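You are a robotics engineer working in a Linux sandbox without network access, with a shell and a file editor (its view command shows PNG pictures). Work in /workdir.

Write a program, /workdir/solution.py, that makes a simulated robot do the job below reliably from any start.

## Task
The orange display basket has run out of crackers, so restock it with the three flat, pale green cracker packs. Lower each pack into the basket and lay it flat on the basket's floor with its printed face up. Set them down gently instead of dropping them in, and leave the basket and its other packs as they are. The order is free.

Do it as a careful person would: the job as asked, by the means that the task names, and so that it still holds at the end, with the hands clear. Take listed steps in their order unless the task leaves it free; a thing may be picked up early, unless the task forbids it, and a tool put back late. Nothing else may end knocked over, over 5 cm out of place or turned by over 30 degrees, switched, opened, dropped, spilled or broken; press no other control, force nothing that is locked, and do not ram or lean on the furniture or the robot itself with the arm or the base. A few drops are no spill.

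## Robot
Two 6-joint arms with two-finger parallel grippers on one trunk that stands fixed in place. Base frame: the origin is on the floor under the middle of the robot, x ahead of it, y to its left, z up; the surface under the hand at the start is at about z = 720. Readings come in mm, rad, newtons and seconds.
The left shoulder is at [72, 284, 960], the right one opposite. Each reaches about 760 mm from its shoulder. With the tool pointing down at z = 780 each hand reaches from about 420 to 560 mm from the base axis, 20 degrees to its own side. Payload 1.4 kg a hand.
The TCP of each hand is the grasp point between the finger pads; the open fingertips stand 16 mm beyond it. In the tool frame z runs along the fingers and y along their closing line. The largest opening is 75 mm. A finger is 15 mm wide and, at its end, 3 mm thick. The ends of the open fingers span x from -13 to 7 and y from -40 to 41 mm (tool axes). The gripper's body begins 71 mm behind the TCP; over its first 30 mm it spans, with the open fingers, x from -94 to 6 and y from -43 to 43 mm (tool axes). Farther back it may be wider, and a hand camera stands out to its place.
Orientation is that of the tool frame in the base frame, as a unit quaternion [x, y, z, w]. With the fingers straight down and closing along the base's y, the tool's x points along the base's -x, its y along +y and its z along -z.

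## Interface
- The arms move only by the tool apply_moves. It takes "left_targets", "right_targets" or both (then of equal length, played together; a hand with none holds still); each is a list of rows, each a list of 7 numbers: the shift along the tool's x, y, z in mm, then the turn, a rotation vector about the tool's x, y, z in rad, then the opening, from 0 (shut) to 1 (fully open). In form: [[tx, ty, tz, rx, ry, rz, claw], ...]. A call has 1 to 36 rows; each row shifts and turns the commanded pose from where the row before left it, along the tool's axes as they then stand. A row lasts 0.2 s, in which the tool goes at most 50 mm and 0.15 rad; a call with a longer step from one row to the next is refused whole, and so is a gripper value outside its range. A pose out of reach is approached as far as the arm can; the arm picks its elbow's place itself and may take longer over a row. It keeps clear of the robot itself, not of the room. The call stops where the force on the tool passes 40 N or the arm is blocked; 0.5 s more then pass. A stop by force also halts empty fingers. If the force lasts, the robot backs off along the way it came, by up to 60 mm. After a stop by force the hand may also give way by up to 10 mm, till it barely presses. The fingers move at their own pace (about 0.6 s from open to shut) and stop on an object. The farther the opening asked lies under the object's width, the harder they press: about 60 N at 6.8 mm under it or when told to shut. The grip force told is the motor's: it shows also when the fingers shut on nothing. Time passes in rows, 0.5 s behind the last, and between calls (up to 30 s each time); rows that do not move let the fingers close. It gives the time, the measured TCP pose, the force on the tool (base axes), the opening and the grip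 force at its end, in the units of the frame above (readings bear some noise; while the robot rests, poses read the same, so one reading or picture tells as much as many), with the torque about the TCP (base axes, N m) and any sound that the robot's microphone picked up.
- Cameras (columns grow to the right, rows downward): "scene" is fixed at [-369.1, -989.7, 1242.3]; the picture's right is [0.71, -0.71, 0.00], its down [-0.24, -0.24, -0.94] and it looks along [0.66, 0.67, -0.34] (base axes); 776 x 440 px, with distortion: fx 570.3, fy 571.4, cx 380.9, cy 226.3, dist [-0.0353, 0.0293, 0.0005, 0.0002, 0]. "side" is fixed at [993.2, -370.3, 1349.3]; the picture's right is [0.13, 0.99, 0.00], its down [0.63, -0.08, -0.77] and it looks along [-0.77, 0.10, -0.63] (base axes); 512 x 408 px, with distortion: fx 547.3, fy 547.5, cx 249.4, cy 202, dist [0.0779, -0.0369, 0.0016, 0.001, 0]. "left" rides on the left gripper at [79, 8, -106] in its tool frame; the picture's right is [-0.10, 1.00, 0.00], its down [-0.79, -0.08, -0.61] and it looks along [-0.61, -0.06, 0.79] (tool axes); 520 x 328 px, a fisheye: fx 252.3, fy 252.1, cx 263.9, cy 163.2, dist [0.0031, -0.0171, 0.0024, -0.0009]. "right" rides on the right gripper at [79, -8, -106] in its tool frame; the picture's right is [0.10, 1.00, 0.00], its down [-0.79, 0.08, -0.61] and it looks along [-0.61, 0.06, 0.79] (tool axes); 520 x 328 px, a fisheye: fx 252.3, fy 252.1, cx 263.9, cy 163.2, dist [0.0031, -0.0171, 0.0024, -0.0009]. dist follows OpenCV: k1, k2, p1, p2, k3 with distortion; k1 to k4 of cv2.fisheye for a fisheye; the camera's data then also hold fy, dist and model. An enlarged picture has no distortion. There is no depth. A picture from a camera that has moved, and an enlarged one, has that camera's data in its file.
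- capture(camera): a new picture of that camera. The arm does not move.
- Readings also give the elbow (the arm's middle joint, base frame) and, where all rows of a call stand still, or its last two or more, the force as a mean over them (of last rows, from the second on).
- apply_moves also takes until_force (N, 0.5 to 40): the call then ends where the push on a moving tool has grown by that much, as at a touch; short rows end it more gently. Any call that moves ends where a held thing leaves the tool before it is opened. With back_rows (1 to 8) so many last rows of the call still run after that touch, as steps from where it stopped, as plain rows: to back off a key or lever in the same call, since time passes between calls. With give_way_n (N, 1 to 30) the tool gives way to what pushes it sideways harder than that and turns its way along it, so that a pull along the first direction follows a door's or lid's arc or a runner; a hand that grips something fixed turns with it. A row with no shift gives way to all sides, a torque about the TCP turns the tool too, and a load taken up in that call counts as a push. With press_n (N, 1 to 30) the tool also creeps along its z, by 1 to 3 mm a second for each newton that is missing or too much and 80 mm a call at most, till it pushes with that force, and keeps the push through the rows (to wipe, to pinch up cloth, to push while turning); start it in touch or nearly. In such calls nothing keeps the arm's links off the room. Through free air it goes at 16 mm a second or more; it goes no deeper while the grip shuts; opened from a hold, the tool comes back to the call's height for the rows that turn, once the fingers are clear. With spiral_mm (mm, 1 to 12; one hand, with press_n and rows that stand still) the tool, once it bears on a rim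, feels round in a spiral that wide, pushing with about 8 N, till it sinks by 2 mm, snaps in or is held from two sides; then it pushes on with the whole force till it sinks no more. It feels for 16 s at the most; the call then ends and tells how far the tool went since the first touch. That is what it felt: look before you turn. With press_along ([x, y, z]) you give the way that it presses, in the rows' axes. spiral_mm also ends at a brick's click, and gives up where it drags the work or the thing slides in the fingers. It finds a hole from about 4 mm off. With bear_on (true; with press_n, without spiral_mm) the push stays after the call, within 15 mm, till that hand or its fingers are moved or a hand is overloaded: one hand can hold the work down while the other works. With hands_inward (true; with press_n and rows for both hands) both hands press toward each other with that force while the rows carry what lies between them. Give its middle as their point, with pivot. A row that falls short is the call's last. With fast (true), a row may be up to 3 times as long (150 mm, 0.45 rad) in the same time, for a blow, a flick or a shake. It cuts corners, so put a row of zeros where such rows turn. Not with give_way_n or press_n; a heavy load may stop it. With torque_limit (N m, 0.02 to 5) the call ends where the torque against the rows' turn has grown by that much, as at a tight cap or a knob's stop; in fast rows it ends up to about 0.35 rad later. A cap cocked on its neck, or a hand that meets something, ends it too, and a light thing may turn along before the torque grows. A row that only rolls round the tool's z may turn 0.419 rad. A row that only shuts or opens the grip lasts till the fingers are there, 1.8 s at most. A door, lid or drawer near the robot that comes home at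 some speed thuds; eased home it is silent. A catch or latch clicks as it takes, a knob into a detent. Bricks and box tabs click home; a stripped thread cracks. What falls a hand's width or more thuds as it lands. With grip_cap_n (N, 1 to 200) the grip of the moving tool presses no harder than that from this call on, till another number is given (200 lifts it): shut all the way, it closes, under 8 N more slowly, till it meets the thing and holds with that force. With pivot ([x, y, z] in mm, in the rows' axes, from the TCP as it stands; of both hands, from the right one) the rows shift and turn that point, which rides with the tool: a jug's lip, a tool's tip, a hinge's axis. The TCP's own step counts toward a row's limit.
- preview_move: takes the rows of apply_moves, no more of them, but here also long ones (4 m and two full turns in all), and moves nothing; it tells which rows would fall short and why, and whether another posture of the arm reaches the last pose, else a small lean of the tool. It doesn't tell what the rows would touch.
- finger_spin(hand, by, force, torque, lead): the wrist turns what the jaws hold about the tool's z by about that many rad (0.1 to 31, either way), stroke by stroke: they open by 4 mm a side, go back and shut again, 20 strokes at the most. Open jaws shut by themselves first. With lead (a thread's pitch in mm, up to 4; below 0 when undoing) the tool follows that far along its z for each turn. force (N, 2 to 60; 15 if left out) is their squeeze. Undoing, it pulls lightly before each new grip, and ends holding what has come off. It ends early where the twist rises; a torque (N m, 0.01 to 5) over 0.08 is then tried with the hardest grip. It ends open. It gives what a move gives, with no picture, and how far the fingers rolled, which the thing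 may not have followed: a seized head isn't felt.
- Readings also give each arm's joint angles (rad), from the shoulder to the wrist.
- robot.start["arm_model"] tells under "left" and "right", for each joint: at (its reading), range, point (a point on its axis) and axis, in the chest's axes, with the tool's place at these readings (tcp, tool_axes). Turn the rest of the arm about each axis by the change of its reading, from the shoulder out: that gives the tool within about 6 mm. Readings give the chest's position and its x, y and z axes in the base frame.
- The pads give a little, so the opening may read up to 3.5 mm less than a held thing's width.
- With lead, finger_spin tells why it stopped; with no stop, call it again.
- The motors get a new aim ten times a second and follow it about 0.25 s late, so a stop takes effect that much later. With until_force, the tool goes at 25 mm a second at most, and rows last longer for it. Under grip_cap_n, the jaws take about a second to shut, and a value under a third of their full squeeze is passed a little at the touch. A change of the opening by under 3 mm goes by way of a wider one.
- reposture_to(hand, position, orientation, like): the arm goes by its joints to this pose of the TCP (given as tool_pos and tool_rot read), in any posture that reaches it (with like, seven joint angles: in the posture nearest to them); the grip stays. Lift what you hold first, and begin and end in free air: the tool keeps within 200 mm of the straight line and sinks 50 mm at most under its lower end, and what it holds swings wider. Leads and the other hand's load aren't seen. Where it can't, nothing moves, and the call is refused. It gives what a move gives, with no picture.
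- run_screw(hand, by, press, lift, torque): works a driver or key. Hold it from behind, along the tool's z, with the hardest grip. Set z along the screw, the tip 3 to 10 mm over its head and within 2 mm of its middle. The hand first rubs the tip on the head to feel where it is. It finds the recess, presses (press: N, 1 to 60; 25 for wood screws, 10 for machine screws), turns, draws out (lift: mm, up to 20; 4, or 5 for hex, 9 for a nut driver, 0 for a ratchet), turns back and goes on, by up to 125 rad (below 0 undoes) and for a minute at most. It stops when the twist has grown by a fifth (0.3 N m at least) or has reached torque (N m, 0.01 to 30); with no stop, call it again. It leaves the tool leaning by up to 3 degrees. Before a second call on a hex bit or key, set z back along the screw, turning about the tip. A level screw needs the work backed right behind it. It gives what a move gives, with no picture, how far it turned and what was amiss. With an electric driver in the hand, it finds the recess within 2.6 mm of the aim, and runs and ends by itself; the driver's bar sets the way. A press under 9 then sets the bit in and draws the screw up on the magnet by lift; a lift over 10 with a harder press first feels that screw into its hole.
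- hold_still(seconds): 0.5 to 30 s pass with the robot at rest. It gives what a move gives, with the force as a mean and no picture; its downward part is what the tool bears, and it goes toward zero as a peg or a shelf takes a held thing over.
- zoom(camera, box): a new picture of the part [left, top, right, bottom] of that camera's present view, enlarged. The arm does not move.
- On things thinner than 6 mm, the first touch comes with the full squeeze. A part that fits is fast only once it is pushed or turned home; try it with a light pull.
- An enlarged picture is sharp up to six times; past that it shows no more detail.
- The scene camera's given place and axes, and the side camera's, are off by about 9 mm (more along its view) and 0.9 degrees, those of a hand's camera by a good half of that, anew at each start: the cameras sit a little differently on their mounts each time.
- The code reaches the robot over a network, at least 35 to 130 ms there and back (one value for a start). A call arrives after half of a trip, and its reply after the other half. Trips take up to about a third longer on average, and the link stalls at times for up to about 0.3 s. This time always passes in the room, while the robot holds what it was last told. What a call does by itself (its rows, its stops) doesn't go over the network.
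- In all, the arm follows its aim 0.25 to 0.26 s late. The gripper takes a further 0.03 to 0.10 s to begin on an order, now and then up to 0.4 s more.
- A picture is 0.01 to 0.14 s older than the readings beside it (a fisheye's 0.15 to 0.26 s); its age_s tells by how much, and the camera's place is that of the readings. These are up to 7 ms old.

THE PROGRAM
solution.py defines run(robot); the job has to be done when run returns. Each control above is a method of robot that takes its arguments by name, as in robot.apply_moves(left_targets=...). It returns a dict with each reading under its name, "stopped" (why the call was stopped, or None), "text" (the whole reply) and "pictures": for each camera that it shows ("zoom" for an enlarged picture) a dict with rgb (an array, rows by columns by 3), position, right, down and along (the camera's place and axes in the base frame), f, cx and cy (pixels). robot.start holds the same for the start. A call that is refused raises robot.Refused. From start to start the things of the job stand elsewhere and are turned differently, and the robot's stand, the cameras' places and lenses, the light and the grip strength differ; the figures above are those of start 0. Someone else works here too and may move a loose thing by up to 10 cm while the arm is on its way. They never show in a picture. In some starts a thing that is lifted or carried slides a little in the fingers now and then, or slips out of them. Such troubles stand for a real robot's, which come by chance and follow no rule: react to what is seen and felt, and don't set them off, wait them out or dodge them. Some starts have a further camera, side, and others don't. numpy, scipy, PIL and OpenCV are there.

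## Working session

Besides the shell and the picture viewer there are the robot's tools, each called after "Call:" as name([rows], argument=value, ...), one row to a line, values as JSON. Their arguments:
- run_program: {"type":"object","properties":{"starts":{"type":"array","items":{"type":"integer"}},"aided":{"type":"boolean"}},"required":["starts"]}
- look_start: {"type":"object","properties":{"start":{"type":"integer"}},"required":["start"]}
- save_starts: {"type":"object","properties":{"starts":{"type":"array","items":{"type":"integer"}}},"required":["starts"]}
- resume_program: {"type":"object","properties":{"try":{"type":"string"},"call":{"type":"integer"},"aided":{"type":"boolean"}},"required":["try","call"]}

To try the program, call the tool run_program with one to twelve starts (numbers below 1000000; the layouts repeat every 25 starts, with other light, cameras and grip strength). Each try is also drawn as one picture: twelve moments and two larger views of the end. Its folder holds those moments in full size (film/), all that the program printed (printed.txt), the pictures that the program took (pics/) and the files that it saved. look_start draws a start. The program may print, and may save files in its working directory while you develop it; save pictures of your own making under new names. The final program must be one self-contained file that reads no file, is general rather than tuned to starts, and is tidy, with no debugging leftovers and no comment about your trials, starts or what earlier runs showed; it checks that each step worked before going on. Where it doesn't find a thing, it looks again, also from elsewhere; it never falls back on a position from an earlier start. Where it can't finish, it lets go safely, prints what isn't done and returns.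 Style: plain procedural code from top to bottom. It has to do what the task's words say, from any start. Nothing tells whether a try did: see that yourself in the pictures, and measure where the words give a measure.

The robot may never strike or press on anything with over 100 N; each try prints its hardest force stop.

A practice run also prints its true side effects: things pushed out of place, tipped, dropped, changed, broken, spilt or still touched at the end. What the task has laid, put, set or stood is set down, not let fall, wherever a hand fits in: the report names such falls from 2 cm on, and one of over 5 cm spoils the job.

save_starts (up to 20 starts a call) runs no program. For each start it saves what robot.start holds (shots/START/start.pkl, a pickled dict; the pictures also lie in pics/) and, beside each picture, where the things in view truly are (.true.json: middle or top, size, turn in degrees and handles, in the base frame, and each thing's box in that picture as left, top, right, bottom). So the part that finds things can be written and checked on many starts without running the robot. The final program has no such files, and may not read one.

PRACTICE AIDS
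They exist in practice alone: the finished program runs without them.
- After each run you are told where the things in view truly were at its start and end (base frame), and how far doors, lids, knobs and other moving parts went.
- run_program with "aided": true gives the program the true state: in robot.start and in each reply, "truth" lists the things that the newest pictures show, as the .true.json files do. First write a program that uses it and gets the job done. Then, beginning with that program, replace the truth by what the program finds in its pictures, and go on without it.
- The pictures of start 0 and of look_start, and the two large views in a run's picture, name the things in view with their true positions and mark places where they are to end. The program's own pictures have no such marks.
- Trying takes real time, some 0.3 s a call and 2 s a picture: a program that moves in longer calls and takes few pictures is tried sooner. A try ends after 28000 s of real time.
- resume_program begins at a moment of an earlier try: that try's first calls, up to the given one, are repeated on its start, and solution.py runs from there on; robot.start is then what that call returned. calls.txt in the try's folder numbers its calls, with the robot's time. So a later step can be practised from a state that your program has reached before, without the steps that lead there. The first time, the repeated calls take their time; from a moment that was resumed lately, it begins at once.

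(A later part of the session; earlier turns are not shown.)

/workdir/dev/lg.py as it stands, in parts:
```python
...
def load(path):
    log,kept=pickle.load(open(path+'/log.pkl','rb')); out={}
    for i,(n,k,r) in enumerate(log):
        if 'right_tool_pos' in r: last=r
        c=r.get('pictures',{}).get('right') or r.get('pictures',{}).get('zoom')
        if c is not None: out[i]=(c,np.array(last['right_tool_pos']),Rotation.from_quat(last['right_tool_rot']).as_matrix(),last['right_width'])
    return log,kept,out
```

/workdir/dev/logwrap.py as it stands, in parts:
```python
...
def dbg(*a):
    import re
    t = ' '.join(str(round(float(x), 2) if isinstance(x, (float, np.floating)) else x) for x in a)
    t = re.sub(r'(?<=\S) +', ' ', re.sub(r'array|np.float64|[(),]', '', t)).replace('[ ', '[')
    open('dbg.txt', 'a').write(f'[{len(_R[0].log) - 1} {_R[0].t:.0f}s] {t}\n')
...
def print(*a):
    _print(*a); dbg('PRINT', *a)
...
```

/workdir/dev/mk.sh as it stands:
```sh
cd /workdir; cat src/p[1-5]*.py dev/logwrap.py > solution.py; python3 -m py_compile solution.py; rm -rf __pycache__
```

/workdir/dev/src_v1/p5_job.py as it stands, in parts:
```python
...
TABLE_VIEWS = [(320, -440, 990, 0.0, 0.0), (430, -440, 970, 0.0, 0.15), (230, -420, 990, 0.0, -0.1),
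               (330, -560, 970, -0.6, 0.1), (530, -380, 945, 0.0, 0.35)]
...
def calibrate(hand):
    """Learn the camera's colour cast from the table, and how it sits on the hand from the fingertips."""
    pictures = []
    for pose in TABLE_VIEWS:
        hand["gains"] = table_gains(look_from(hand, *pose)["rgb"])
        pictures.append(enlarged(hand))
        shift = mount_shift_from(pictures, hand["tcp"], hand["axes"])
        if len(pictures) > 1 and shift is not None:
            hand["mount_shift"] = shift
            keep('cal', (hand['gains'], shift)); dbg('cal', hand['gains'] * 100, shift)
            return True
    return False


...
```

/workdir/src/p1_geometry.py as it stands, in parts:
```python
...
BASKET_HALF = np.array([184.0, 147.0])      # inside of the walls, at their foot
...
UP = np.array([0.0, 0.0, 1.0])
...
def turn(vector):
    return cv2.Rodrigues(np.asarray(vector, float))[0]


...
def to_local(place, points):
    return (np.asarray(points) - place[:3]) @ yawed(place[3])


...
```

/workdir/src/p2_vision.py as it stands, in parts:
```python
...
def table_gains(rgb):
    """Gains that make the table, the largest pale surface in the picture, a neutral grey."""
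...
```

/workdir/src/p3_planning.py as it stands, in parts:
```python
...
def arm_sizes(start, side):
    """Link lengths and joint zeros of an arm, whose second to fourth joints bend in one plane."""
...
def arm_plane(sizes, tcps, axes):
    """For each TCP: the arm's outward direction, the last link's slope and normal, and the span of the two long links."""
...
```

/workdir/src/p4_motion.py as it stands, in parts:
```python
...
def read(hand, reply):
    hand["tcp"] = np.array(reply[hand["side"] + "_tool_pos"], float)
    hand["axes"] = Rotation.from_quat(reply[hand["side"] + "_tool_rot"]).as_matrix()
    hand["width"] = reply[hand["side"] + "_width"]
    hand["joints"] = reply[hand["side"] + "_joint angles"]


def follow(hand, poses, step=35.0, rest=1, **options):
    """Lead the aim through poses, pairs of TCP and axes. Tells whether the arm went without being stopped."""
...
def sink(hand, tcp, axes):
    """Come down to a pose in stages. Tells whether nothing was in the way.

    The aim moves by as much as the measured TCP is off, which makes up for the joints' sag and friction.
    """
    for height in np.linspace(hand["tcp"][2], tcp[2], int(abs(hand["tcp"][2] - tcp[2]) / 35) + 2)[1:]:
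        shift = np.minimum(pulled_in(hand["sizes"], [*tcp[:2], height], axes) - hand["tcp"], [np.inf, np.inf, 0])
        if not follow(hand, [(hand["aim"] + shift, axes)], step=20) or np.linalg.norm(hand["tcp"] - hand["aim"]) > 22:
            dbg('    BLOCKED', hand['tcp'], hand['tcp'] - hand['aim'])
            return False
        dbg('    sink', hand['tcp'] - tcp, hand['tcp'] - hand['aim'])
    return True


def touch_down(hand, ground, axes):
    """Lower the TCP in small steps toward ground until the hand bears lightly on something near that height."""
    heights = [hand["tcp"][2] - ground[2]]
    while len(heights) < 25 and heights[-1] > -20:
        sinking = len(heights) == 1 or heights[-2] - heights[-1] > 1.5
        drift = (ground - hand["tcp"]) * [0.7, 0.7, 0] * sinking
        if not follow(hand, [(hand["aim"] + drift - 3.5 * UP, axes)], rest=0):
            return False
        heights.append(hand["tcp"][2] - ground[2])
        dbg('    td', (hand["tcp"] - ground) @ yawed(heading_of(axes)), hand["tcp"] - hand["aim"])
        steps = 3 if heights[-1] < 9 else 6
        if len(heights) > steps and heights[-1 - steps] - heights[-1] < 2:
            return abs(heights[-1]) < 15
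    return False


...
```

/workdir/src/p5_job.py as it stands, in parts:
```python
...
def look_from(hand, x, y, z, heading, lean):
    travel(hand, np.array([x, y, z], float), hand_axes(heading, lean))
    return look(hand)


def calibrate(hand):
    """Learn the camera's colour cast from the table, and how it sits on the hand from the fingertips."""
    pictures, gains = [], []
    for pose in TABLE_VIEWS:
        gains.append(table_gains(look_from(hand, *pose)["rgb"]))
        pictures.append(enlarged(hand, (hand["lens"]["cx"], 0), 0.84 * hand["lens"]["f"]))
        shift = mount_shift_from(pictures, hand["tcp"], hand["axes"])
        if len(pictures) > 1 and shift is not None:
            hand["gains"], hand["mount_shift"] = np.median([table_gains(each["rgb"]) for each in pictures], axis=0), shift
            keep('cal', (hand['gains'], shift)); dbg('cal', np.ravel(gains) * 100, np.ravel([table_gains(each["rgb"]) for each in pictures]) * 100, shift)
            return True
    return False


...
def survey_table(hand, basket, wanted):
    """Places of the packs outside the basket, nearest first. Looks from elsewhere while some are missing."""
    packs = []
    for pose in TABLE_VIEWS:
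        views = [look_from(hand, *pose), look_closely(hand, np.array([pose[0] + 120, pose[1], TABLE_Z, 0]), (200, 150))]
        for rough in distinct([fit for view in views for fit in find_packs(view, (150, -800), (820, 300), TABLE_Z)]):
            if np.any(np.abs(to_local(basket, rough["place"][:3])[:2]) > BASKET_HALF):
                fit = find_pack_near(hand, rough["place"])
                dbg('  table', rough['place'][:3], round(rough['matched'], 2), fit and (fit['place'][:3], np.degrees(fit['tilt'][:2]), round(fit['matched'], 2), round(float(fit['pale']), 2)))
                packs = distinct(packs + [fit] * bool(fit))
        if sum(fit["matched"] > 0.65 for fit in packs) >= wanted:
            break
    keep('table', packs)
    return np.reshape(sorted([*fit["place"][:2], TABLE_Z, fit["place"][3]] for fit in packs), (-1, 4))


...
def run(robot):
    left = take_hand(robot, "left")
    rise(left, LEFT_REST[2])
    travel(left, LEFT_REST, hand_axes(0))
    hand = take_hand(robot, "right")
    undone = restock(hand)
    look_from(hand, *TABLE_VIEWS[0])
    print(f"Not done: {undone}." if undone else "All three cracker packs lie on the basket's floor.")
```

```bash
cd /workdir/dev && cat lay.py | head -20; cat > t2.py <<'E'
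import sys,pickle,numpy as np
from lay import *
np.set_printoptions(precision=1, suppress=True, linewidth=220)
def ik(sizes,tcp,axes):
    tcps=tcp[None]
    upper, fore, _ = sizes["lengths"]
    out, slope, normal, span = arm_plane(sizes, tcps, axes)
    length = np.linalg.norm(span, axis=1)
    bend = np.arccos(np.clip((length ** 2 - upper ** 2 - fore ** 2) / (2 * upper * fore), -1, 1))
    lift = np.arcsin(span[:, 2] / length) + np.arctan2(fore * np.sin(bend), upper + fore * np.cos(bend))
    bends = sizes["zeros"] + np.column_stack([-lift, bend, lift - bend - slope[:, 0]])
    return np.column_stack([np.arctan2(out[:, 1], out[:, 0]), bends, np.arccos(np.cross(UP, out) @ axes[:, 2]),
                              np.arctan2(normal @ axes[:, 1], -normal @ axes[:, 0])])[0]
def track(run):
    log,kept=pickle.load(open(f'../runs/{run}/log.pkl','rb'))
    s=log[0][2]; sizes=arm_sizes(s,'right')
    aim=np.array(s['right_tool_pos']); A=Rotation.from_quat(s['right_tool_rot']).as_matrix(); out={}
    for i,(n,k,r) in enumerate(log):
        if n=='reposture_to' and k['hand']=='right':
            aim=np.array(k['position']); A=Rotation.from_quat(k['orientation']).as_matrix()
        rows=k.get('right_targets',[])
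        for row in rows:
            aim=aim+A@row[:3]; A=A@turn(row[3:6])
        if 'right_tool_pos' in r:
            q=np.array(r['right_joint angles'])[[0,1,3,4,5,6]]
            out[i]=dict(n=n,rows=np.array(rows),aim=aim,A=A,tcp=np.array(r['right_tool_pos']),q=q,qa=ik(sizes,aim,A),t=r['time'],F=np.array(r['right_force']),stopped=r.get('stopped'))
    return sizes,out
if __name__=='__main__':
    sizes,T=track(sys.argv[1]); print(sizes, np.degrees(sizes['zeros']))
    for rng in sys.argv[2:]:
        a,b=map(int,rng.split('-'))
        for i in range(a,b+1):
            if i in T:
                d=T[i]; print(i,len(d['rows']),d['aim'],d['tcp']-d['aim'],np.degrees(d['qa']),np.degrees(d['q']-d['qa']),d['F'])
        print()
E
python3 t2.py 016_start23 52-82 205-213 287-294
```

```text
from tv import *
def things(s):
    T={}
    for f in glob.glob(f'/workdir/shots/{s}/pics/*.true.json'):
        for t in json.load(open(f))['things']: T[(t['name'],tuple(t.get('centre',t.get('top'))))]=t
    return list(T.values())
STARTS=[s if s!=2 else 27 for s in range(25)]
if __name__=='__main__':
  for s in STARTS:
    TP,TB=truth(s); T=things(s)
    o=' '.join(f"({p[0]:.0f},{p[1]:.0f},{np.degrees(nearest_yaw(p[3],0)):.0f})" for p in sorted(TP,key=lambda p:p[0]))
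    oth=' '.join(f"{t['name'][:6]}{tuple(int(v) for v in t['centre'][:2])}" for t in T if 'centre' in t and t['name'] in('spray bottle','kitchen scale'))
    print(s,f"B({TB[0]:.0f},{TB[1]:.0f},{np.degrees(TB[3]):.0f})",o,oth)
  print(sorted({(t['name'],tuple(t.get('size',()))) for s in STARTS for t in things(s)}))
{'base': array([  59.9, -299.9,  960. ]), 'offset': np.float64(19.995879999999996), 'lengths': array([264. , 252.3,  74. ]), 'wrist': array([ -44. ,    0. , -166.3]), 'range': array([[-2.6,  3. ],
       [-1.5,  2.1],
       [ 0. ,  3.1],
       [-1.5,  1.5],
       [ 0. ,  3.1],
       [-2.1,  2.1]]), 'zeros': array([ 1.6,  0.2, -0.2])} [ 90.   13.8 -13.8]
52 9 [ 408.4 -496.2  935. ] [-1.9  1.6 -7.6] [ -36.4   31.8   74.4   80.3   59.3 -106.8] [-0.1  0.8  0.7 -0.2 -0.2 -0.2] [ 0.3  0.4 -1.5]
53 19 [555.6 -51.6 935. ] [-1.7 -0.7 -2.1] [ 28.5  56.7  32.5  64.7 102.3  23.5] [-0.  -0.8  2.  -0.9 -0.1 -0.4] [-7.6 -4.8 -3.1]
55 4 [555.6 -51.6 935. ] [-0.2  1.   2.4] [ 28.5  56.7  32.5  64.7 102.3  23.5] [ 0.1 -0.5  0.4 -0.3 -0.1 -0.4] [-5.  -3.2 -2.9]
57 3 [566.4 -46.9 900.9] [-2.4  0.2  1.4] [ 28.4  59.5  35.   59.3 102.2  23.4] [ 0.1  0.4 -1.1  1.3 -0.  -0.3] [-8.4 -4.3 -3.3]
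58 3 [579.1 -40.4 867.8] [-1.8  1.3  0.4] [ 28.4  65.7  30.6  57.6 102.2  23.4] [ 0.2  0.5 -1.1  1.  -0.  -0.2] [-10.7  -5.7  -0.9]
59 3 [585.5 -37.6 834.8] [0.7 2.  9.4] [ 28.3  68.6  32.5  52.8 102.2  23.3] [ 0.2 -0.4 -1.3  1.1  0.  -0.2] [-0.3 -0.3  1.6]
60 4 [586.6 -36.5 791.6] [-2.5  0.1 -3. ] [ 28.3  70.1  39.4  44.4 102.2  23.3] [ 0.1  0.1  0.2  0.1  0.  -0.1] [4.3 2.7 0.4]
61 3 [589.8 -34.5 770. ] [-2.7 -0.3  3. ] [ 28.4  73.2  38.   42.7 102.2  23.4] [ 0.1 -1.3  2.  -0.6 -0.  -0.2] [-5.7 -3.4  0.8]
62 1 [589.9 -34.3 766.5] [-2.9 -0.3  4.9] [ 28.4  73.6  38.   42.2 102.2  23.4] [ 0.1 -1.5  1.8 -0.4 -0.  -0.2] [-4.8 -3.2  1. ]
63 1 [590.1 -34.2 763. ] [-0.5  1.4  5.5] [ 28.4  74.   38.1  41.8 102.2  23.4] [ 0.1 -1.   0.9 -0.2 -0.  -0.2] [1.7 1.9 0.4]
64 1 [588.4 -35.3 759.5] [-2.2  0.3 -1.1] [ 28.4  73.3  40.3  40.3 102.2  23.4] [ 0.1 -0.   0.2  0.2 -0.  -0.2] [4.5 2.3 0. ]
65 1 [589.2 -34.9 756. ] [-2.   0.8  1.7] [ 28.4  74.   39.7  40.2 102.2  23.4] [ 0.1 -0.7  0.9 -0.1 -0.  -0.2] [1.5 0.9 0.1]
66 1 [589.2 -34.9 752.5] [-0.1  1.7  4.9] [ 28.4  74.3  39.9  39.7 102.2  23.4] [ 0.1 -1.   0.8 -0.3 -0.  -0.2] [2.3 2.4 1.4]
67 1 [589.2 -34.9 749. ] [0.  2.2 7.9] [ 28.4  74.6  40.1  39.2 102.2  23.4] [ 0.1 -1.2  0.7 -0.  -0.  -0.2] [-1.7 -0.4  0. ]
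68 1 [589.2 -34.9 745.5] [ 1.8  2.8 10.9] [ 28.4  74.9  40.2  38.7 102.2  23.4] [ 0.1 -1.5  0.8 -0.2 -0.  -0.2] [-4.8 -1.3  2. ]
69 1 [589.2 -34.9 742. ] [ 3.   3.5 13.8] [ 28.4  75.3  40.3  38.3 102.2  23.4] [ 0.1 -1.6  0.4 -0.1 -0.  -0.2] [-6.8 -5.   3.1]
70 1 [589.2 -34.9 738.5] [ 5.   4.8 17.1] [ 28.4  75.6  40.4  37.8 102.2  23.4] [ 0.2 -1.8  0.2 -0.3 -0.  -0.2] [-0.7 -0.3  2.5]
71 1 [589.2 -34.9 735. ] [ 7.8  5.7 20.2] [ 28.4  76.   40.5  37.4 102.2  23.4] [ 0.1 -1.9  0.1 -0.6 -0.  -0.2] [4.4 2.3 1.9]
72 1 [589.2 -34.9 731.5] [ 8.8  6.8 22.6] [ 28.4  76.4  40.6  37.  102.2  23.4] [ 0.1 -2.2  0.1 -0.8 -0.  -0.2] [-7.3 -3.7  4.5]
73 1 [589.2 -34.9 728. ] [11.2  8.3 25.4] [ 28.4  76.7  40.6  36.6 102.2  23.4] [ 0.2 -2.3 -0.1 -1.  -0.  -0.2] [-12.3  -8.6   5.3]
74 1 [589.2 -34.9 724.5] [13.3  9.  28.5] [ 28.4  77.1  40.6  36.2 102.2  23.4] [ 0.1 -2.5 -0.2 -1.3 -0.  -0.2] [-5.6 -2.3  5.4]
75 1 [589.2 -34.9 721. ] [15.4  9.8 31.5] [ 28.4  77.6  40.5  35.8 102.2  23.4] [ 0.1 -2.7 -0.3 -1.5 -0.  -0.2] [-1.5  0.4  5.3]
76 1 [589.2 -34.9 717.5] [17.8 11.3 34.3] [ 28.4  78.   40.5  35.4 102.2  23.4] [ 0.1 -3.1  0.  -2.2 -0.  -0.2] [1.7 0.7 5.6]
77 1 [589.2 -34.9 714. ] [18.8 12.  37.4] [ 28.4  78.4  40.4  35.  102.2  23.4] [ 0.1 -3.4  0.3 -2.4 -0.  -0.2] [-3.3 -1.2  8.5]
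78 1 [589.2 -34.9 710.5] [19.2 11.7 40.6] [ 28.4  78.9  40.3  34.7 102.2  23.4] [ 0.1 -3.9  0.4 -2.2 -0.  -0.2] [-8.1 -4.   7.4]
79 1 [589.2 -34.9 707. ] [19.7 12.1 43.9] [ 28.4  79.3  40.2  34.4 102.2  23.4] [ 0.1 -4.1  0.1 -1.8 -0.  -0.2] [-3.8 -1.2  8.8]
80 2 [589.2 -34.9 707. ] [20.5 13.2 47.4] [ 28.4  79.3  40.2  34.4 102.2  23.4] [ 0.2 -4.5  0.2 -1.8  0.1 -0.2] [-3.6 -2.   0.2]
81 3 [595.1 -31.8 713.3] [12.6  7.9 37.3] [ 28.3  82.1  32.9  38.8 102.2  23.4] [  0.4 -12.1  19.4 -16.6   0.8  -0.3] [-4.  -0.9  8.5]
82 1 [597.2 -29.9 720. ] [10.5  6.2 31. ] [ 28.4  83.3  29.   41.6 102.2  23.4] [  0.3 -13.   22.5 -18.6   0.8  -0.2] [-9.3 -4.1  6.6]

206 15 [ 653.4 -396.9  935. ] [-2.9 -1.8 -6. ] [-9.3 58.3 33.  51.4 90.   0. ] [-0.2  1.1 -1.5  1.7 -0.3 -0.5] [ 3.7 -1.1 -0.1]
207 3 [ 668.2 -397.   906.8] [-0.3 -2.   4.3] [-9.  64.8 27.  51.  90.1  0.2] [-0.2 -0.1 -0.7  0.7 -0.4 -0.5] [-11.7   1.6  -1.5]
208 3 [ 673.5 -398.2  868.4] [ -3.2   0.3 -16.1] [-9.1 65.  35.5 42.3 90.1  0.2] [-0.1  2.1 -1.4  1.2 -0.4 -0.3] [15.6 -3.6  0.2]
209 2 [ 684.2 -401.7  860.6] [ 3.4  0.3 12.2] [-9.3 74.9 17.5 50.4 90.   0. ] [ 0.  -1.8  1.4 -1.1 -0.3 -0.2] [-7.   2.2  1.5]
210 4 [ 681.6 -402.3  804.1] [ -6.8   2.5 -16.6] [-9.4 70.5 39.2 33.  90.  -0.1] [ 0.1  1.5 -0.1  0.9 -0.2 -0.1] [11.3 -2.2 -1.5]
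211 2 [ 691.8 -404.6  804.1] [ 4.3  1.  15.3] [-9.4 77.7 24.7 40.4 89.9 -0.1] [ 0.1 -3.   3.5 -2.5 -0.2 -0.1] [-14.8   2.    0.7]
213 9 [ 652.4 -398.   935. ] [ 2.6  0.4 -2.4] [-9.4 57.8 34.  50.9 89.9 -0.1] [ 0.   2.4 -4.2  2.3 -0.2 -0.2] [ 6.5 -1.1  2.5]

287 9 [ 514.5 -492.2  935. ] [ 24.9 -11.   11.2] [-24.4  56.5  30.2  84.3  97.6  53.1] [ 0.   0.2 -2.2 -4.8 -0.   0. ] [-12.1   5.9  -6.3]
288 14 [ 521.1 -155.8  935. ] [ -1.7   0.5 -10. ] [17.  54.7 33.7 80.5 92.9 14.5] [ 0.1  1.1  0.3  0.1 -0.   0.5] [-0.6 -0.9 -1.9]
290 3 [ 521.1 -155.8  935. ] [-1.7  0.5 -9.9] [17.  54.7 33.7 80.5 92.9 14.5] [ 0.1  1.1  0.3  0.1 -0.   0.5] [-1.2  0.3 -2.1]
292 3 [ 541.9 -150.5  903.5] [24.1  8.6 -7.6] [16.9 65.8 19.5 83.6 92.9 14.4] [ 0.1  3.3 -4.5 -3.7 -0.   0.3] [ 0.7  0.4 -3.1]
293 5 [ 522.8 -156.4  935. ] [ 23.1   7.9 -11.2] [16.9 55.6 31.9 81.3 92.9 14.4] [ 0.1  3.9 -4.7 -2.8 -0.   0.3] [-1.6  1.  -4.1]
294 14 [ 513.9 -490.6  935. ] [ 7.7 -2.2 -1.5] [-24.3  55.6  31.9  83.5  97.6  53.3] [ 0.1 -0.1  0.7 -2.4 -0.1 -0.3] [-10.9   4.3  -5.4]
```

```bash
cd /workdir && cat > dev/tds.py <<'E'
import sys,glob,re,numpy as np
for f in sorted(sum([glob.glob(f'/workdir/runs/{a}*/dbg.txt') for a in sys.argv[1:]],[])):
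    seq=[]
    for l in open(f):
        if ' td ' in l:
            v=[float(x) for x in re.findall(r'-?\d+\.\d*',l.split('td')[1])]; seq.append(v)
        elif seq:
            s=np.array(seq); tag=l.split()[2:4]
            print(f.split('/')[-2][1:].replace('start',''),l.split()[0][1:],tag[0][0],tag[1][0],' '.join(f'{h:.0f}/{g:.0f}' for h,g in s[:,[2,5]]),f'xy {s[-1,0]:.0f},{s[-1,1]:.0f}'); seq=[]
E
python3 dev/tds.py 016 012 011_start2 011_start4 | cut -c1-170
```

```text
11_21 37 d T 25/8 18/5 15/5 12/5 7/4 5/5 3/7 3/10 3/14 xy 2,-2
11_21 63 f T 20/3 17/3 17/7 10/3 9/5 4/4 2/5 -0/6 -0/10 -0/14 -0/17 xy 1,0
11_21 97 d T 25/7 21/7 17/6 12/5 8/4 4/3 1/4 1/8 1/11 1/14 xy 0,0
11_21 124 f T 25/4 23/5 19/5 17/6 14/6 10/6 7/6 4/7 1/8 1/11 1/14 1/18 xy -0,-1
11_21 156 s [ 8/-2 8/1 10/6 3/4 3/7 3/10 3/14 xy 3,0
11_21 186 d T 28/6 25/7 23/9 19/8 14/7 10/6 9/9 6/9 5/12 5/15 4/18 xy 0,-0
11_21 211 f T 18/4 17/6 13/6 11/7 7/6 2/5 0/7 0/10 0/14 xy 2,1
11_23 37 d T 23/4 21/6 16/4 13/5 9/4 6/5 2/4 2/7 1/11 1/14 xy -0,-4
11_23 60 f T 20/7 16/6 12/6 8/6 7/8 6/10 6/14 5/17 xy 3,-5
11_23 98 d T 25/-2 29/5 29/9 23/7 23/10 17/8 15/9 11/9 7/8 4/8 2/10 2/13 2/16 1/20 xy 0,0
11_23 124 f T 12/-0 12/3 12/6 10/8 9/11 8/13 8/16 6/18 6/21 6/25 5/27 xy 2,1
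11_4 37 d T 26/6 21/5 19/6 14/5 10/5 7/5 3/5 2/7 2/10 1/13 xy -0,-0
11_4 59 f T 18/4 13/3 8/2 5/2 4/5 4/8 3/11 xy 2,-4
11_4 111 s [ 19/-4 18/-0 19/3 17/5 10/2 8/3 8/6 3/5 1/7 1/10 0/13 1/17 xy 0,-1
11_4 161 d T 24/5 22/6 19/7 16/8 12/7 8/7 4/6 3/8 2/11 2/14 2/18 xy -0,-0
11_4 191 f T 21/3 17/3 14/3 10/2 8/4 8/7 7/10 5/12 3/13 2/16 3/20 2/23 xy 3,-2
12_14 44 d T 24/5 18/3 15/4 13/5 10/5 6/6 3/6 2/9 2/12 2/16 xy 0,-0
12_14 64 f T 27/6 23/5 19/5 16/5 13/5 10/6 5/4 3/6 3/9 3/13 2/16 xy 1,-0
12_14 94 d T 23/3 19/3 16/3 13/3 10/4 8/5 4/6 2/7 2/10 2/14 1/17 xy 2,-0
12_14 112 f T 20/-1 20/2 18/3 14/3 11/3 8/4 5/5 3/6 2/9 2/12 1/15 xy 1,0
12_14 140 d T 26/6 22/5 18/5 15/6 10/4 6/4 2/3 2/6 1/9 1/13 xy 1,-0
12_14 159 f T 22/0 21/3 16/2 14/3 11/4 7/3 5/5 2/5 2/8 1/11 1/14 xy 0,0
12_14 189 d T 26/5 21/4 19/5 15/5 11/4 6/3 3/3 2/6 2/9 2/12 xy -2,-0
12_14 220 d T 26/6 22/6 19/6 15/5 11/5 7/4 3/4 3/7 2/10 2/13 xy -1,0
12_14 252 d T 25/6 22/6 18/5 15/5 11/5 8/6 5/6 2/7 2/10 2/13 1/16 xy 1,0
12_14 272 f T 26/4 22/4 16/2 13/2 10/3 8/4 6/5 4/7 3/10 2/12 2/15 2/19 xy 5,-0
12_14 300 d T 26/7 23/7 20/7 16/7 12/6 7/5 3/4 2/7 2/10 1/13 xy -2,-0
12_14 320 f T 28/6 23/5 19/5 15/4 11/3 8/4 4/4 3/6 3/9 2/12 2/15 xy 7,-0
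12_14 349 d T 18/0 17/3 13/2 10/3 8/4 5/5 3/6 1/8 2/12 1/15 0/18 xy 2,-0
12_14 368 f T 25/4 22/4 17/2 14/3 11/4 9/5 7/7 4/6 3/10 3/13 2/16 xy 4,-0
12_14 396 d T 26/5 22/5 18/4 12/2 9/2 5/2 2/2 2/6 2/9 1/12 xy -0,0
12_14 415 f T 26/4 23/5 19/4 16/5 12/4 8/4 6/5 5/8 4/11 4/14 3/17 xy 5,-1
12_14 445 d T 24/5 21/5 17/4 12/3 10/4 7/4 5/6 2/7 2/10 2/14 2/17 xy 2,0
12_14 465 f T 24/3 22/4 18/4 13/2 10/3 7/3 5/4 4/7 4/10 1/11 0/14 0/17 -0/20 xy 3,0
12_14 493 d T 26/6 23/7 18/5 14/5 9/3 6/4 2/4 2/7 2/11 2/14 xy 0,0
12_14 511 f T 23/1 22/4 18/3 14/3 11/3 7/3 3/3 3/6 2/9 2/12 xy 3,0
12_14 541 d T 24/3 24/6 20/6 16/6 12/5 8/4 4/4 2/5 2/9 1/12 1/15 xy -1,-0
12_14 561 f T 19/-2 21/3 18/4 15/4 12/5 8/4 6/6 2/5 1/8 1/11 1/14 xy 1,0
12_14 591 d T 29/6 25/6 23/7 20/7 16/6 11/5 6/4 2/3 2/6 1/10 1/13 xy -1,0
12_14 612 f T 22/0 21/3 19/5 16/5 13/5 9/5 6/5 3/6 1/7 0/10 0/14 0/17 xy 0,0
12_14 641 d T 26/5 21/4 18/4 14/4 10/3 6/3 3/3 2/6 2/9 2/12 xy -2,0
12_14 660 f T 26/5 22/4 17/3 14/3 9/1 5/1 4/4 3/6 2/9 2/12 2/15 xy 7,0
12_14 688 d T 26/5 21/3 18/4 14/4 10/3 5/2 2/2 2/6 2/9 2/12 xy -1,0
12_14 708 f T 26/4 22/4 18/4 15/4 12/4 8/4 4/4 3/6 3/9 2/12 2/15 xy 5,-0
12_14 736 d T 25/4 23/5 19/5 15/5 11/4 8/5 3/4 2/6 2/9 2/12 xy -1,-0
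12_14 756 f T 25/3 21/3 16/2 12/1 8/0 5/1 4/4 4/7 3/9 2/12 2/16 2/19 xy 7,-0
12_14 784 d T 24/4 20/3 14/2 11/2 9/3 5/2 3/4 2/7 2/10 2/13 xy 3,-0
12_14 803 f T 26/5 22/4 18/4 15/4 12/5 8/4 5/4 4/7 4/10 3/13 xy 5,-0
12_14 832 d T 24/4 21/5 18/5 15/5 10/4 5/2 1/2 1/6 1/9 1/12 xy -2,-0
12_14 851 f T 26/4 23/5 19/5 16/5 12/4 8/4 5/5 3/6 2/9 2/12 2/15 xy 4,-0
12_14 880 d T 22/2 18/1 15/1 12/2 8/2 5/1 3/3 2/6 2/9 2/12 xy 0,-0
12_14 898 f T 24/3 22/4 18/3 14/3 10/2 7/3 5/5 5/8 4/11 3/13 xy 6,-0
12_21 30 d T 26/7 22/6 18/6 15/6 13/7 8/6 5/6 3/8 3/11 3/14 2/18 xy 0,0
12_21 62 d T 23/4 18/3 15/3 12/4 10/6 7/6 4/7 3/8 2/12 2/15 2/18 xy 1,0
12_21 82 f T 29/7 23/5 19/5 15/4 12/4 9/5 6/6 4/7 1/8 1/11 1/14 1/18 xy 2,-0
12_21 110 d T 26/8 22/7 17/6 12/4 9/5 6/5 3/6 3/9 2/12 2/15 xy 2,0
12_21 129 f T 27/5 24/6 22/7 18/7 13/6 11/7 6/5 2/5 2/8 2/12 1/15 xy 2,0
12_21 158 d T 22/5 18/4 14/4 12/5 10/6 7/7 2/6 2/9 2/12 2/16 xy 0,-0
12_21 178 f T 28/6 25/7 20/6 17/6 13/6 9/5 5/4 2/5 2/8 1/11 1/15 xy 2,0
12_21 208 d T 25/5 21/4 18/4 13/3 8/2 5/2 3/4 3/8 3/11 3/14 xy 2,-1
12_21 226 f T 27/5 23/5 19/4 16/4 12/4 8/4 4/4 4/7 4/10 3/13 xy 1,-0
12_21 255 d T 26/5 22/5 18/4 14/4 10/4 6/4 4/4 3/7 3/11 3/14 xy 1,0
12_21 275 f T 27/6 22/4 18/4 13/2 8/0 6/2 3/2 2/5 1/7 -0/10 -0/13 -0/17 xy 7,-0
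12_21 303 d T 25/7 22/7 18/7 15/7 10/6 6/5 2/5 2/8 2/12 2/15 xy -2,-0
12_21 322 f T 27/5 23/5 19/4 16/5 13/5 9/5 5/4 1/4 0/6 -0/10 -0/13 xy 0,-0
12_21 351 d T 26/6 22/6 18/5 15/6 10/4 8/5 4/5 2/7 2/10 2/14 xy -0,0
12_21 371 f T 26/5 22/4 18/4 16/5 12/5 8/4 3/2 1/4 1/7 0/10 -0/13 xy 6,0
12_21 401 d T 16/-4 17/1 17/4 13/4 12/6 8/5 6/7 2/6 1/9 1/12 1/16 xy -0,0
12_21 419 f T 26/5 22/4 16/2 13/2 9/1 6/2 2/1 1/4 1/7 0/10 xy 6,1
12_21 450 d T 27/5 23/4 18/3 14/2 9/1 6/2 4/2 3/6 3/9 3/12 xy 1,-0
12_21 468 f T 26/4 21/3 16/1 11/0 8/0 5/1 1/1 1/4 0/7 -0/10 xy 6,1
12_21 498 d T 24/4 20/4 15/3 13/4 11/6 9/7 6/8 3/8 3/12 3/15 2/18 xy 1,-0
12_21 517 f T 27/6 23/5 18/4 14/3 11/3 8/4 4/3 3/6 2/9 1/11 1/14 1/18 xy 4,1
12_21 545 d T 27/7 23/6 20/7 17/8 12/6 9/6 4/5 3/7 3/11 2/14 xy -2,-1
12_21 564 f T 27/5 23/5 19/5 14/3 10/3 7/3 6/5 2/4 1/8 1/11 1/14 xy 2,-0
12_21 593 d T 22/4 19/3 15/3 13/5 9/4 8/7 4/6 2/8 2/12 2/15 xy 0,-0
12_21 613 f T 26/5 21/3 17/2 14/3 10/3 8/4 6/5 2/5 1/8 1/11 0/14 xy 1,0
12_21 641 d T 23/4 21/5 16/4 13/4 12/6 9/7 4/5 2/7 2/11 2/14 xy -0,-0
12_21 661 f T 26/5 22/4 17/3 14/3 10/2 7/3 6/5 3/6 2/9 2/12 2/15 xy 2,-0
12_21 689 d T 24/4 21/4 17/3 12/2 8/1 5/2 4/4 3/7 3/11 3/14 xy 1,0
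12_21 708 f T 25/3 20/2 15/1 11/-0 8/0 4/0 3/2 2/4 0/7 -0/10 -0/13 xy 6,0
12_21 737 d T 24/3 20/2 15/1 12/1 8/0 5/2 3/3 3/6 3/10 3/13 xy 1,0
12_21 757 f T 24/2 18/0 15/1 11/0 8/1 5/1 2/1 1/4 -0/6 -1/9 -1/13 xy 5,1
12_21 787 d T 26/5 23/6 19/5 16/5 12/5 9/5 5/5 3/6 3/9 2/12 2/16 xy 0,-0
12_21 807 f T 25/4 20/2 15/1 12/0 8/1 6/2 3/2 2/5 1/8 1/11 1/14 xy 6,0
12_21 835 d T 24/5 21/5 16/4 11/3 7/2 4/2 3/4 2/8 2/11 xy -0,0
12_21 856 f T 26/4 21/3 16/1 11/0 8/0 6/2 4/4 2/5 0/7 -0/10 -0/13 -0/16 xy 3,-0
12_21 885 d T 21/2 19/3 17/6 14/6 10/6 6/5 2/4 1/7 1/10 1/14 xy -2,0
12_21 903 f T 26/5 21/3 16/1 12/1 9/1 6/2 6/5 6/9 5/12 xy 3,0
12_21 934 d T 24/1 20/0 17/1 14/2 10/1 7/1 5/3 3/5 3/8 2/11 2/15 xy 2,-0
12_21 954 f T 23/1 17/-1 15/1 12/1 8/0 4/-0 2/2 1/4 0/6 -0/10 -1/13 xy 5,-0
16_0 63 d T 25/3 21/3 17/2 13/2 9/1 6/2 4/3 2/5 2/8 1/11 1/15 xy -1,-2
16_0 88 f T 21/5 18/5 14/5 9/4 6/5 3/5 2/7 2/10 1/13 0/16 xy 5,1
16_0 129 d T 23/2 20/2 16/3 14/4 8/2 6/3 3/3 2/6 1/8 1/12 xy 2,3
16_0 154 f T 20/2 16/2 13/2 10/2 6/2 2/2 -1/2 -1/6 -1/9 -2/12 xy -0,1
16_0 197 s [ 22/-3 19/-3 17/-1 13/-1 13/2 10/3 9/5 2/2 1/5 1/8 0/11 xy -0,-0
16_0 229 d T 25/1 24/4 22/5 20/6 11/1 10/3 5/2 3/3 2/6 2/10 2/13 xy 0,0
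16_0 253 f T 22/5 18/4 14/4 9/3 5/2 1/2 1/5 0/8 0/11 xy -0,0
16_111 53 d T 36/-0 35/2 33/4 26/0 26/4 25/7 21/6 14/3 14/6 11/7 8/7 6/8 2/8 2/11 2/15 1/18 xy -0,-0
16_111 75 f T 20/4 16/2 9/-1 9/2 8/5 8/8 xy 2,1
16_111 116 s [ 18/3 16/4 13/4 9/4 5/3 2/4 2/7 1/10 1/13 xy 0,0
16_111 147 d T 21/2 18/2 15/3 11/2 7/2 4/2 3/4 3/8 2/10 2/14 xy 0,-1
16_111 169 f T 11/-8 20/5 16/4 8/-0 8/3 7/6 7/9 xy 0,0
16_111 209 s [ 15/6 8/3 5/3 4/5 3/8 3/12 2/14 xy 6,-2
16_111 239 d T 24/7 21/7 18/8 13/7 8/5 4/5 3/7 2/10 2/13 2/16 xy -1,1
16_111 263 f T 18/2 14/1 10/1 8/2 6/4 5/7 6/10 5/13 xy -2,5
16_23 46 d T 26/7 21/6 19/7 14/6 10/5 6/4 3/5 2/8 2/11 2/14 xy 0,0
16_23 79 f T 29/5 26/6 16/-1 16/2 15/5 15/8 14/11 14/14 14/17 13/20 12/23 11/25 11/28 10/32 10/34 9/37 9/41 9/44 xy 22,11
16_23 130 d T 26/4 23/5 21/6 18/7 15/8 12/8 8/8 4/7 2/8 1/12 1/15 1/18 xy -1,-1
16_23 149 f T 8/-6 13/2 12/5 9/6 xy 2,2
16_23 187 s [ 1/-13 16/6 12/5 4/0 xy 1,-1
16_23 246 s [ 7/-11 17/2 15/3 4/-4 3/-1 2/1 3/5 xy 1,-0
16_23 281 d T 32/3 29/4 27/5 24/6 19/4 15/4 12/4 8/4 6/5 4/7 2/8 2/12 2/15 1/18 xy 1,2
16_23 309 f T 22/6 17/5 13/4 9/4 6/4 3/4 2/7 1/10 1/13 0/16 xy 3,4
16_23 356 d T 31/1 30/5 29/6 22/3 22/6 20/8 15/7 11/7 8/7 5/8 2/8 2/12 2/15 2/18 xy -0,-0
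16_23 385 f T 20/5 15/3 11/4 7/3 5/4 2/5 1/7 0/10 0/14 0/17 xy 2,2
16_23 446 d T 32/-2 34/3 34/6 30/6 27/6 22/4 21/7 18/7 15/8 10/7 8/8 4/8 2/9 2/13 2/16 1/19 xy -0,0
16_23 469 f T 20/6 14/4 11/4 9/6 7/7 4/8 4/11 4/14 3/17 xy 4,2
```

```bash
cd /workdir && python3 - <<'E'
import re
p='src/p4_motion.py'; s=open(p).read()
s=s.replace('''        if not follow(hand, [(hand["aim"] + shift, axes)], step=20) or np.linalg.norm(hand["tcp"] - hand["aim"]) > 22:
''','''        went = follow(hand, [(hand["aim"] + shift, axes)], step=20)
        lag = hand["tcp"] - hand["aim"]
        if not went or lag[2] > 26 or np.linalg.norm(lag) > 50:
''')
s=s.replace('''        steps = 3 if heights[-1] < 9 else 6
        if len(heights) > steps and heights[-1 - steps] - heights[-1] < 2:
            return abs(heights[-1]) < 15
''','''        bearing = hand["tcp"][2] - hand["aim"][2] > (12.5 if heights[-1] < 8 else 16)
        if bearing and len(heights) > 3 and np.ptp(heights[-4:]) < 2.6:
            return abs(heights[-1]) < 20
''')
open(p,'w').write(s)
p='src/p5_job.py'; s=open(p).read()
s=s.replace('''            if np.any(np.abs(to_local(basket, rough["place"][:3])[:2]) > BASKET_HALF):
''','''            sight_line = to_local(basket, np.linspace(rough["place"][:3], views[0]["position"], 20)[:8])
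            if np.all(np.any(np.abs(sight_line[:, :2]) > BASKET_HALF, axis=1)):
''')
s=s.replace('''    pictures, gains = [], []
    for pose in TABLE_VIEWS:
        gains.append(table_gains(look_from(hand, *pose)["rgb"]))
''','''    pictures = []
    for pose in TABLE_VIEWS:
        look_from(hand, *pose)
''').replace("dbg('cal', np.ravel(gains) * 100, ","dbg('cal', ")
open(p,'w').write(s)
E
cat > dev/sm.py <<'E'
# anomalies of runs: python3 dev/sm.py 017
import sys,glob,re,numpy as np
num=lambda t:[float(x) for x in re.findall(r'-?\d+\.\d*',t)]
for f in sorted(sum([glob.glob(f'/workdir/runs/{a}*/dbg.txt') for a in sys.argv[1:]],[])):
    out=[]; lag=0; low=0
    for l in open(f):
        i=l.split()[0][1:]; t=l.split()[1][:-1]; b=l.split(']',1)[1].strip(); tag=b.split()[0]
        if tag=='step': out.append('| '+('none' if b.startswith('step None') else f"S{num(b.split('slide')[1])[1]}@{num(b)[0]:.0f}" if 'slide' in b else f"G{num(b.split('slot')[1])[4]}/{num(b.split('slot')[1])[5]:.0f}"))
        elif tag=='BLOCKED': out.append(f'BLOCKED{i}{b[b.rindex("["):]}')
        elif tag=='home' and 'None' in b: out.append(f'gone{i}')
        elif tag=='sink':
            v=num(b); lag=max(lag,v[5]); low=min(low,v[2])
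        elif tag=='down':
            v=num(b)
            if 'False' in b or 'None' in b or np.any(np.abs(v[:3])>=[7,5,7]): out.append(f'{i}:{b}')
        elif tag=='grip' and abs(num(b)[0]-66.5)>1.5: out.append(f'{i}:{b}')
        elif tag=='hold':
            v=num(b)
            if len(v)<5 or np.any(np.abs(v[1:7])>[7,3.5,5.5,5,7,7]) or v[7]<0.5: out.append(f'{i}:{b}')
        elif tag=='floor':
            v=num(b); out.append(f"f{'' if 'True' in b else 'FALSE'+i}({v[0]:.0f},{v[1]:.0f},{v[2]:.0f})")
        elif tag=='sight' and 'None' in b: out.append(f'nosight{i}')
        elif tag=='table' and 'None' in b: out.append(f'rej{i}')
        elif tag=='basket' and l.split(']',1)[1].startswith('  '):
            v=num(b)
            if not v or np.hypot(*v[:2])>15: out.append(f'{i}:{b[:30]}')
        elif tag=='basket' and ('strays []' not in b or 'unseen 0' not in b): out.append(f'{i}:{b[b.index("strays"):]}')
        elif tag in('PRINT','TEXT') and 'All three' not in b: out.append(f'{i}:{b[:90]}')
    print(f.split('/')[-2],t,f'lag{lag:.0f} low{low:.0f}',' '.join(out))
E
sh dev/mk.sh; python3 dev/sm.py 016
```

```text
016_start0 309s lag6 low-16 | G0.5/20 gone34 | G0.2/17 f(5,1,0) | G0.0/20 f(1,0,-2) | S0.55@563 | G0.1/22 f(-0,0,0)
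016_start111 304s lag10 low-12 | G0.3/20 f(2,1,8) | S0.55@445 | G0.2/17 f(0,0,7) | S0.55@663 | G0.2/18 f(5,2,5)
016_start23 517s lag17 low-25 | G0.5/16 f(22,12,9) 80:TEXT right hand out of reach approached as far as the arm can: row 1 row 1: the arm can't  80:PRINT The arm didn't get to its aim: it is out of reach | G0.1/28 f(2,2,9) rej170 | S0.65@716 rej196 | S0.65@715 BLOCKED199[-7.5 0.6 -28.5] rej205 | S0.65@714 rej218 | S0.65@715 BLOCKED220[-11.1 -0.5 -32.6] rej226 | S0.65@715 | G0.2/33 BLOCKED292[24.1 8.6 -7.6] 292:PRINT The pack can't be laid as planned so it goes back to where it was. f(5,-2,0) rej330 | G0.2/33 BLOCKED368[22.4 7.7 11.5] 368:PRINT The pack can't be laid as planned so it goes back to where it was. f(2,-1,0) rej408 rej409 | G0.2/37 BLOCKED412[23.6 -9.4 11.2] rej417 | G0.2/37 f(4,3,3)
```

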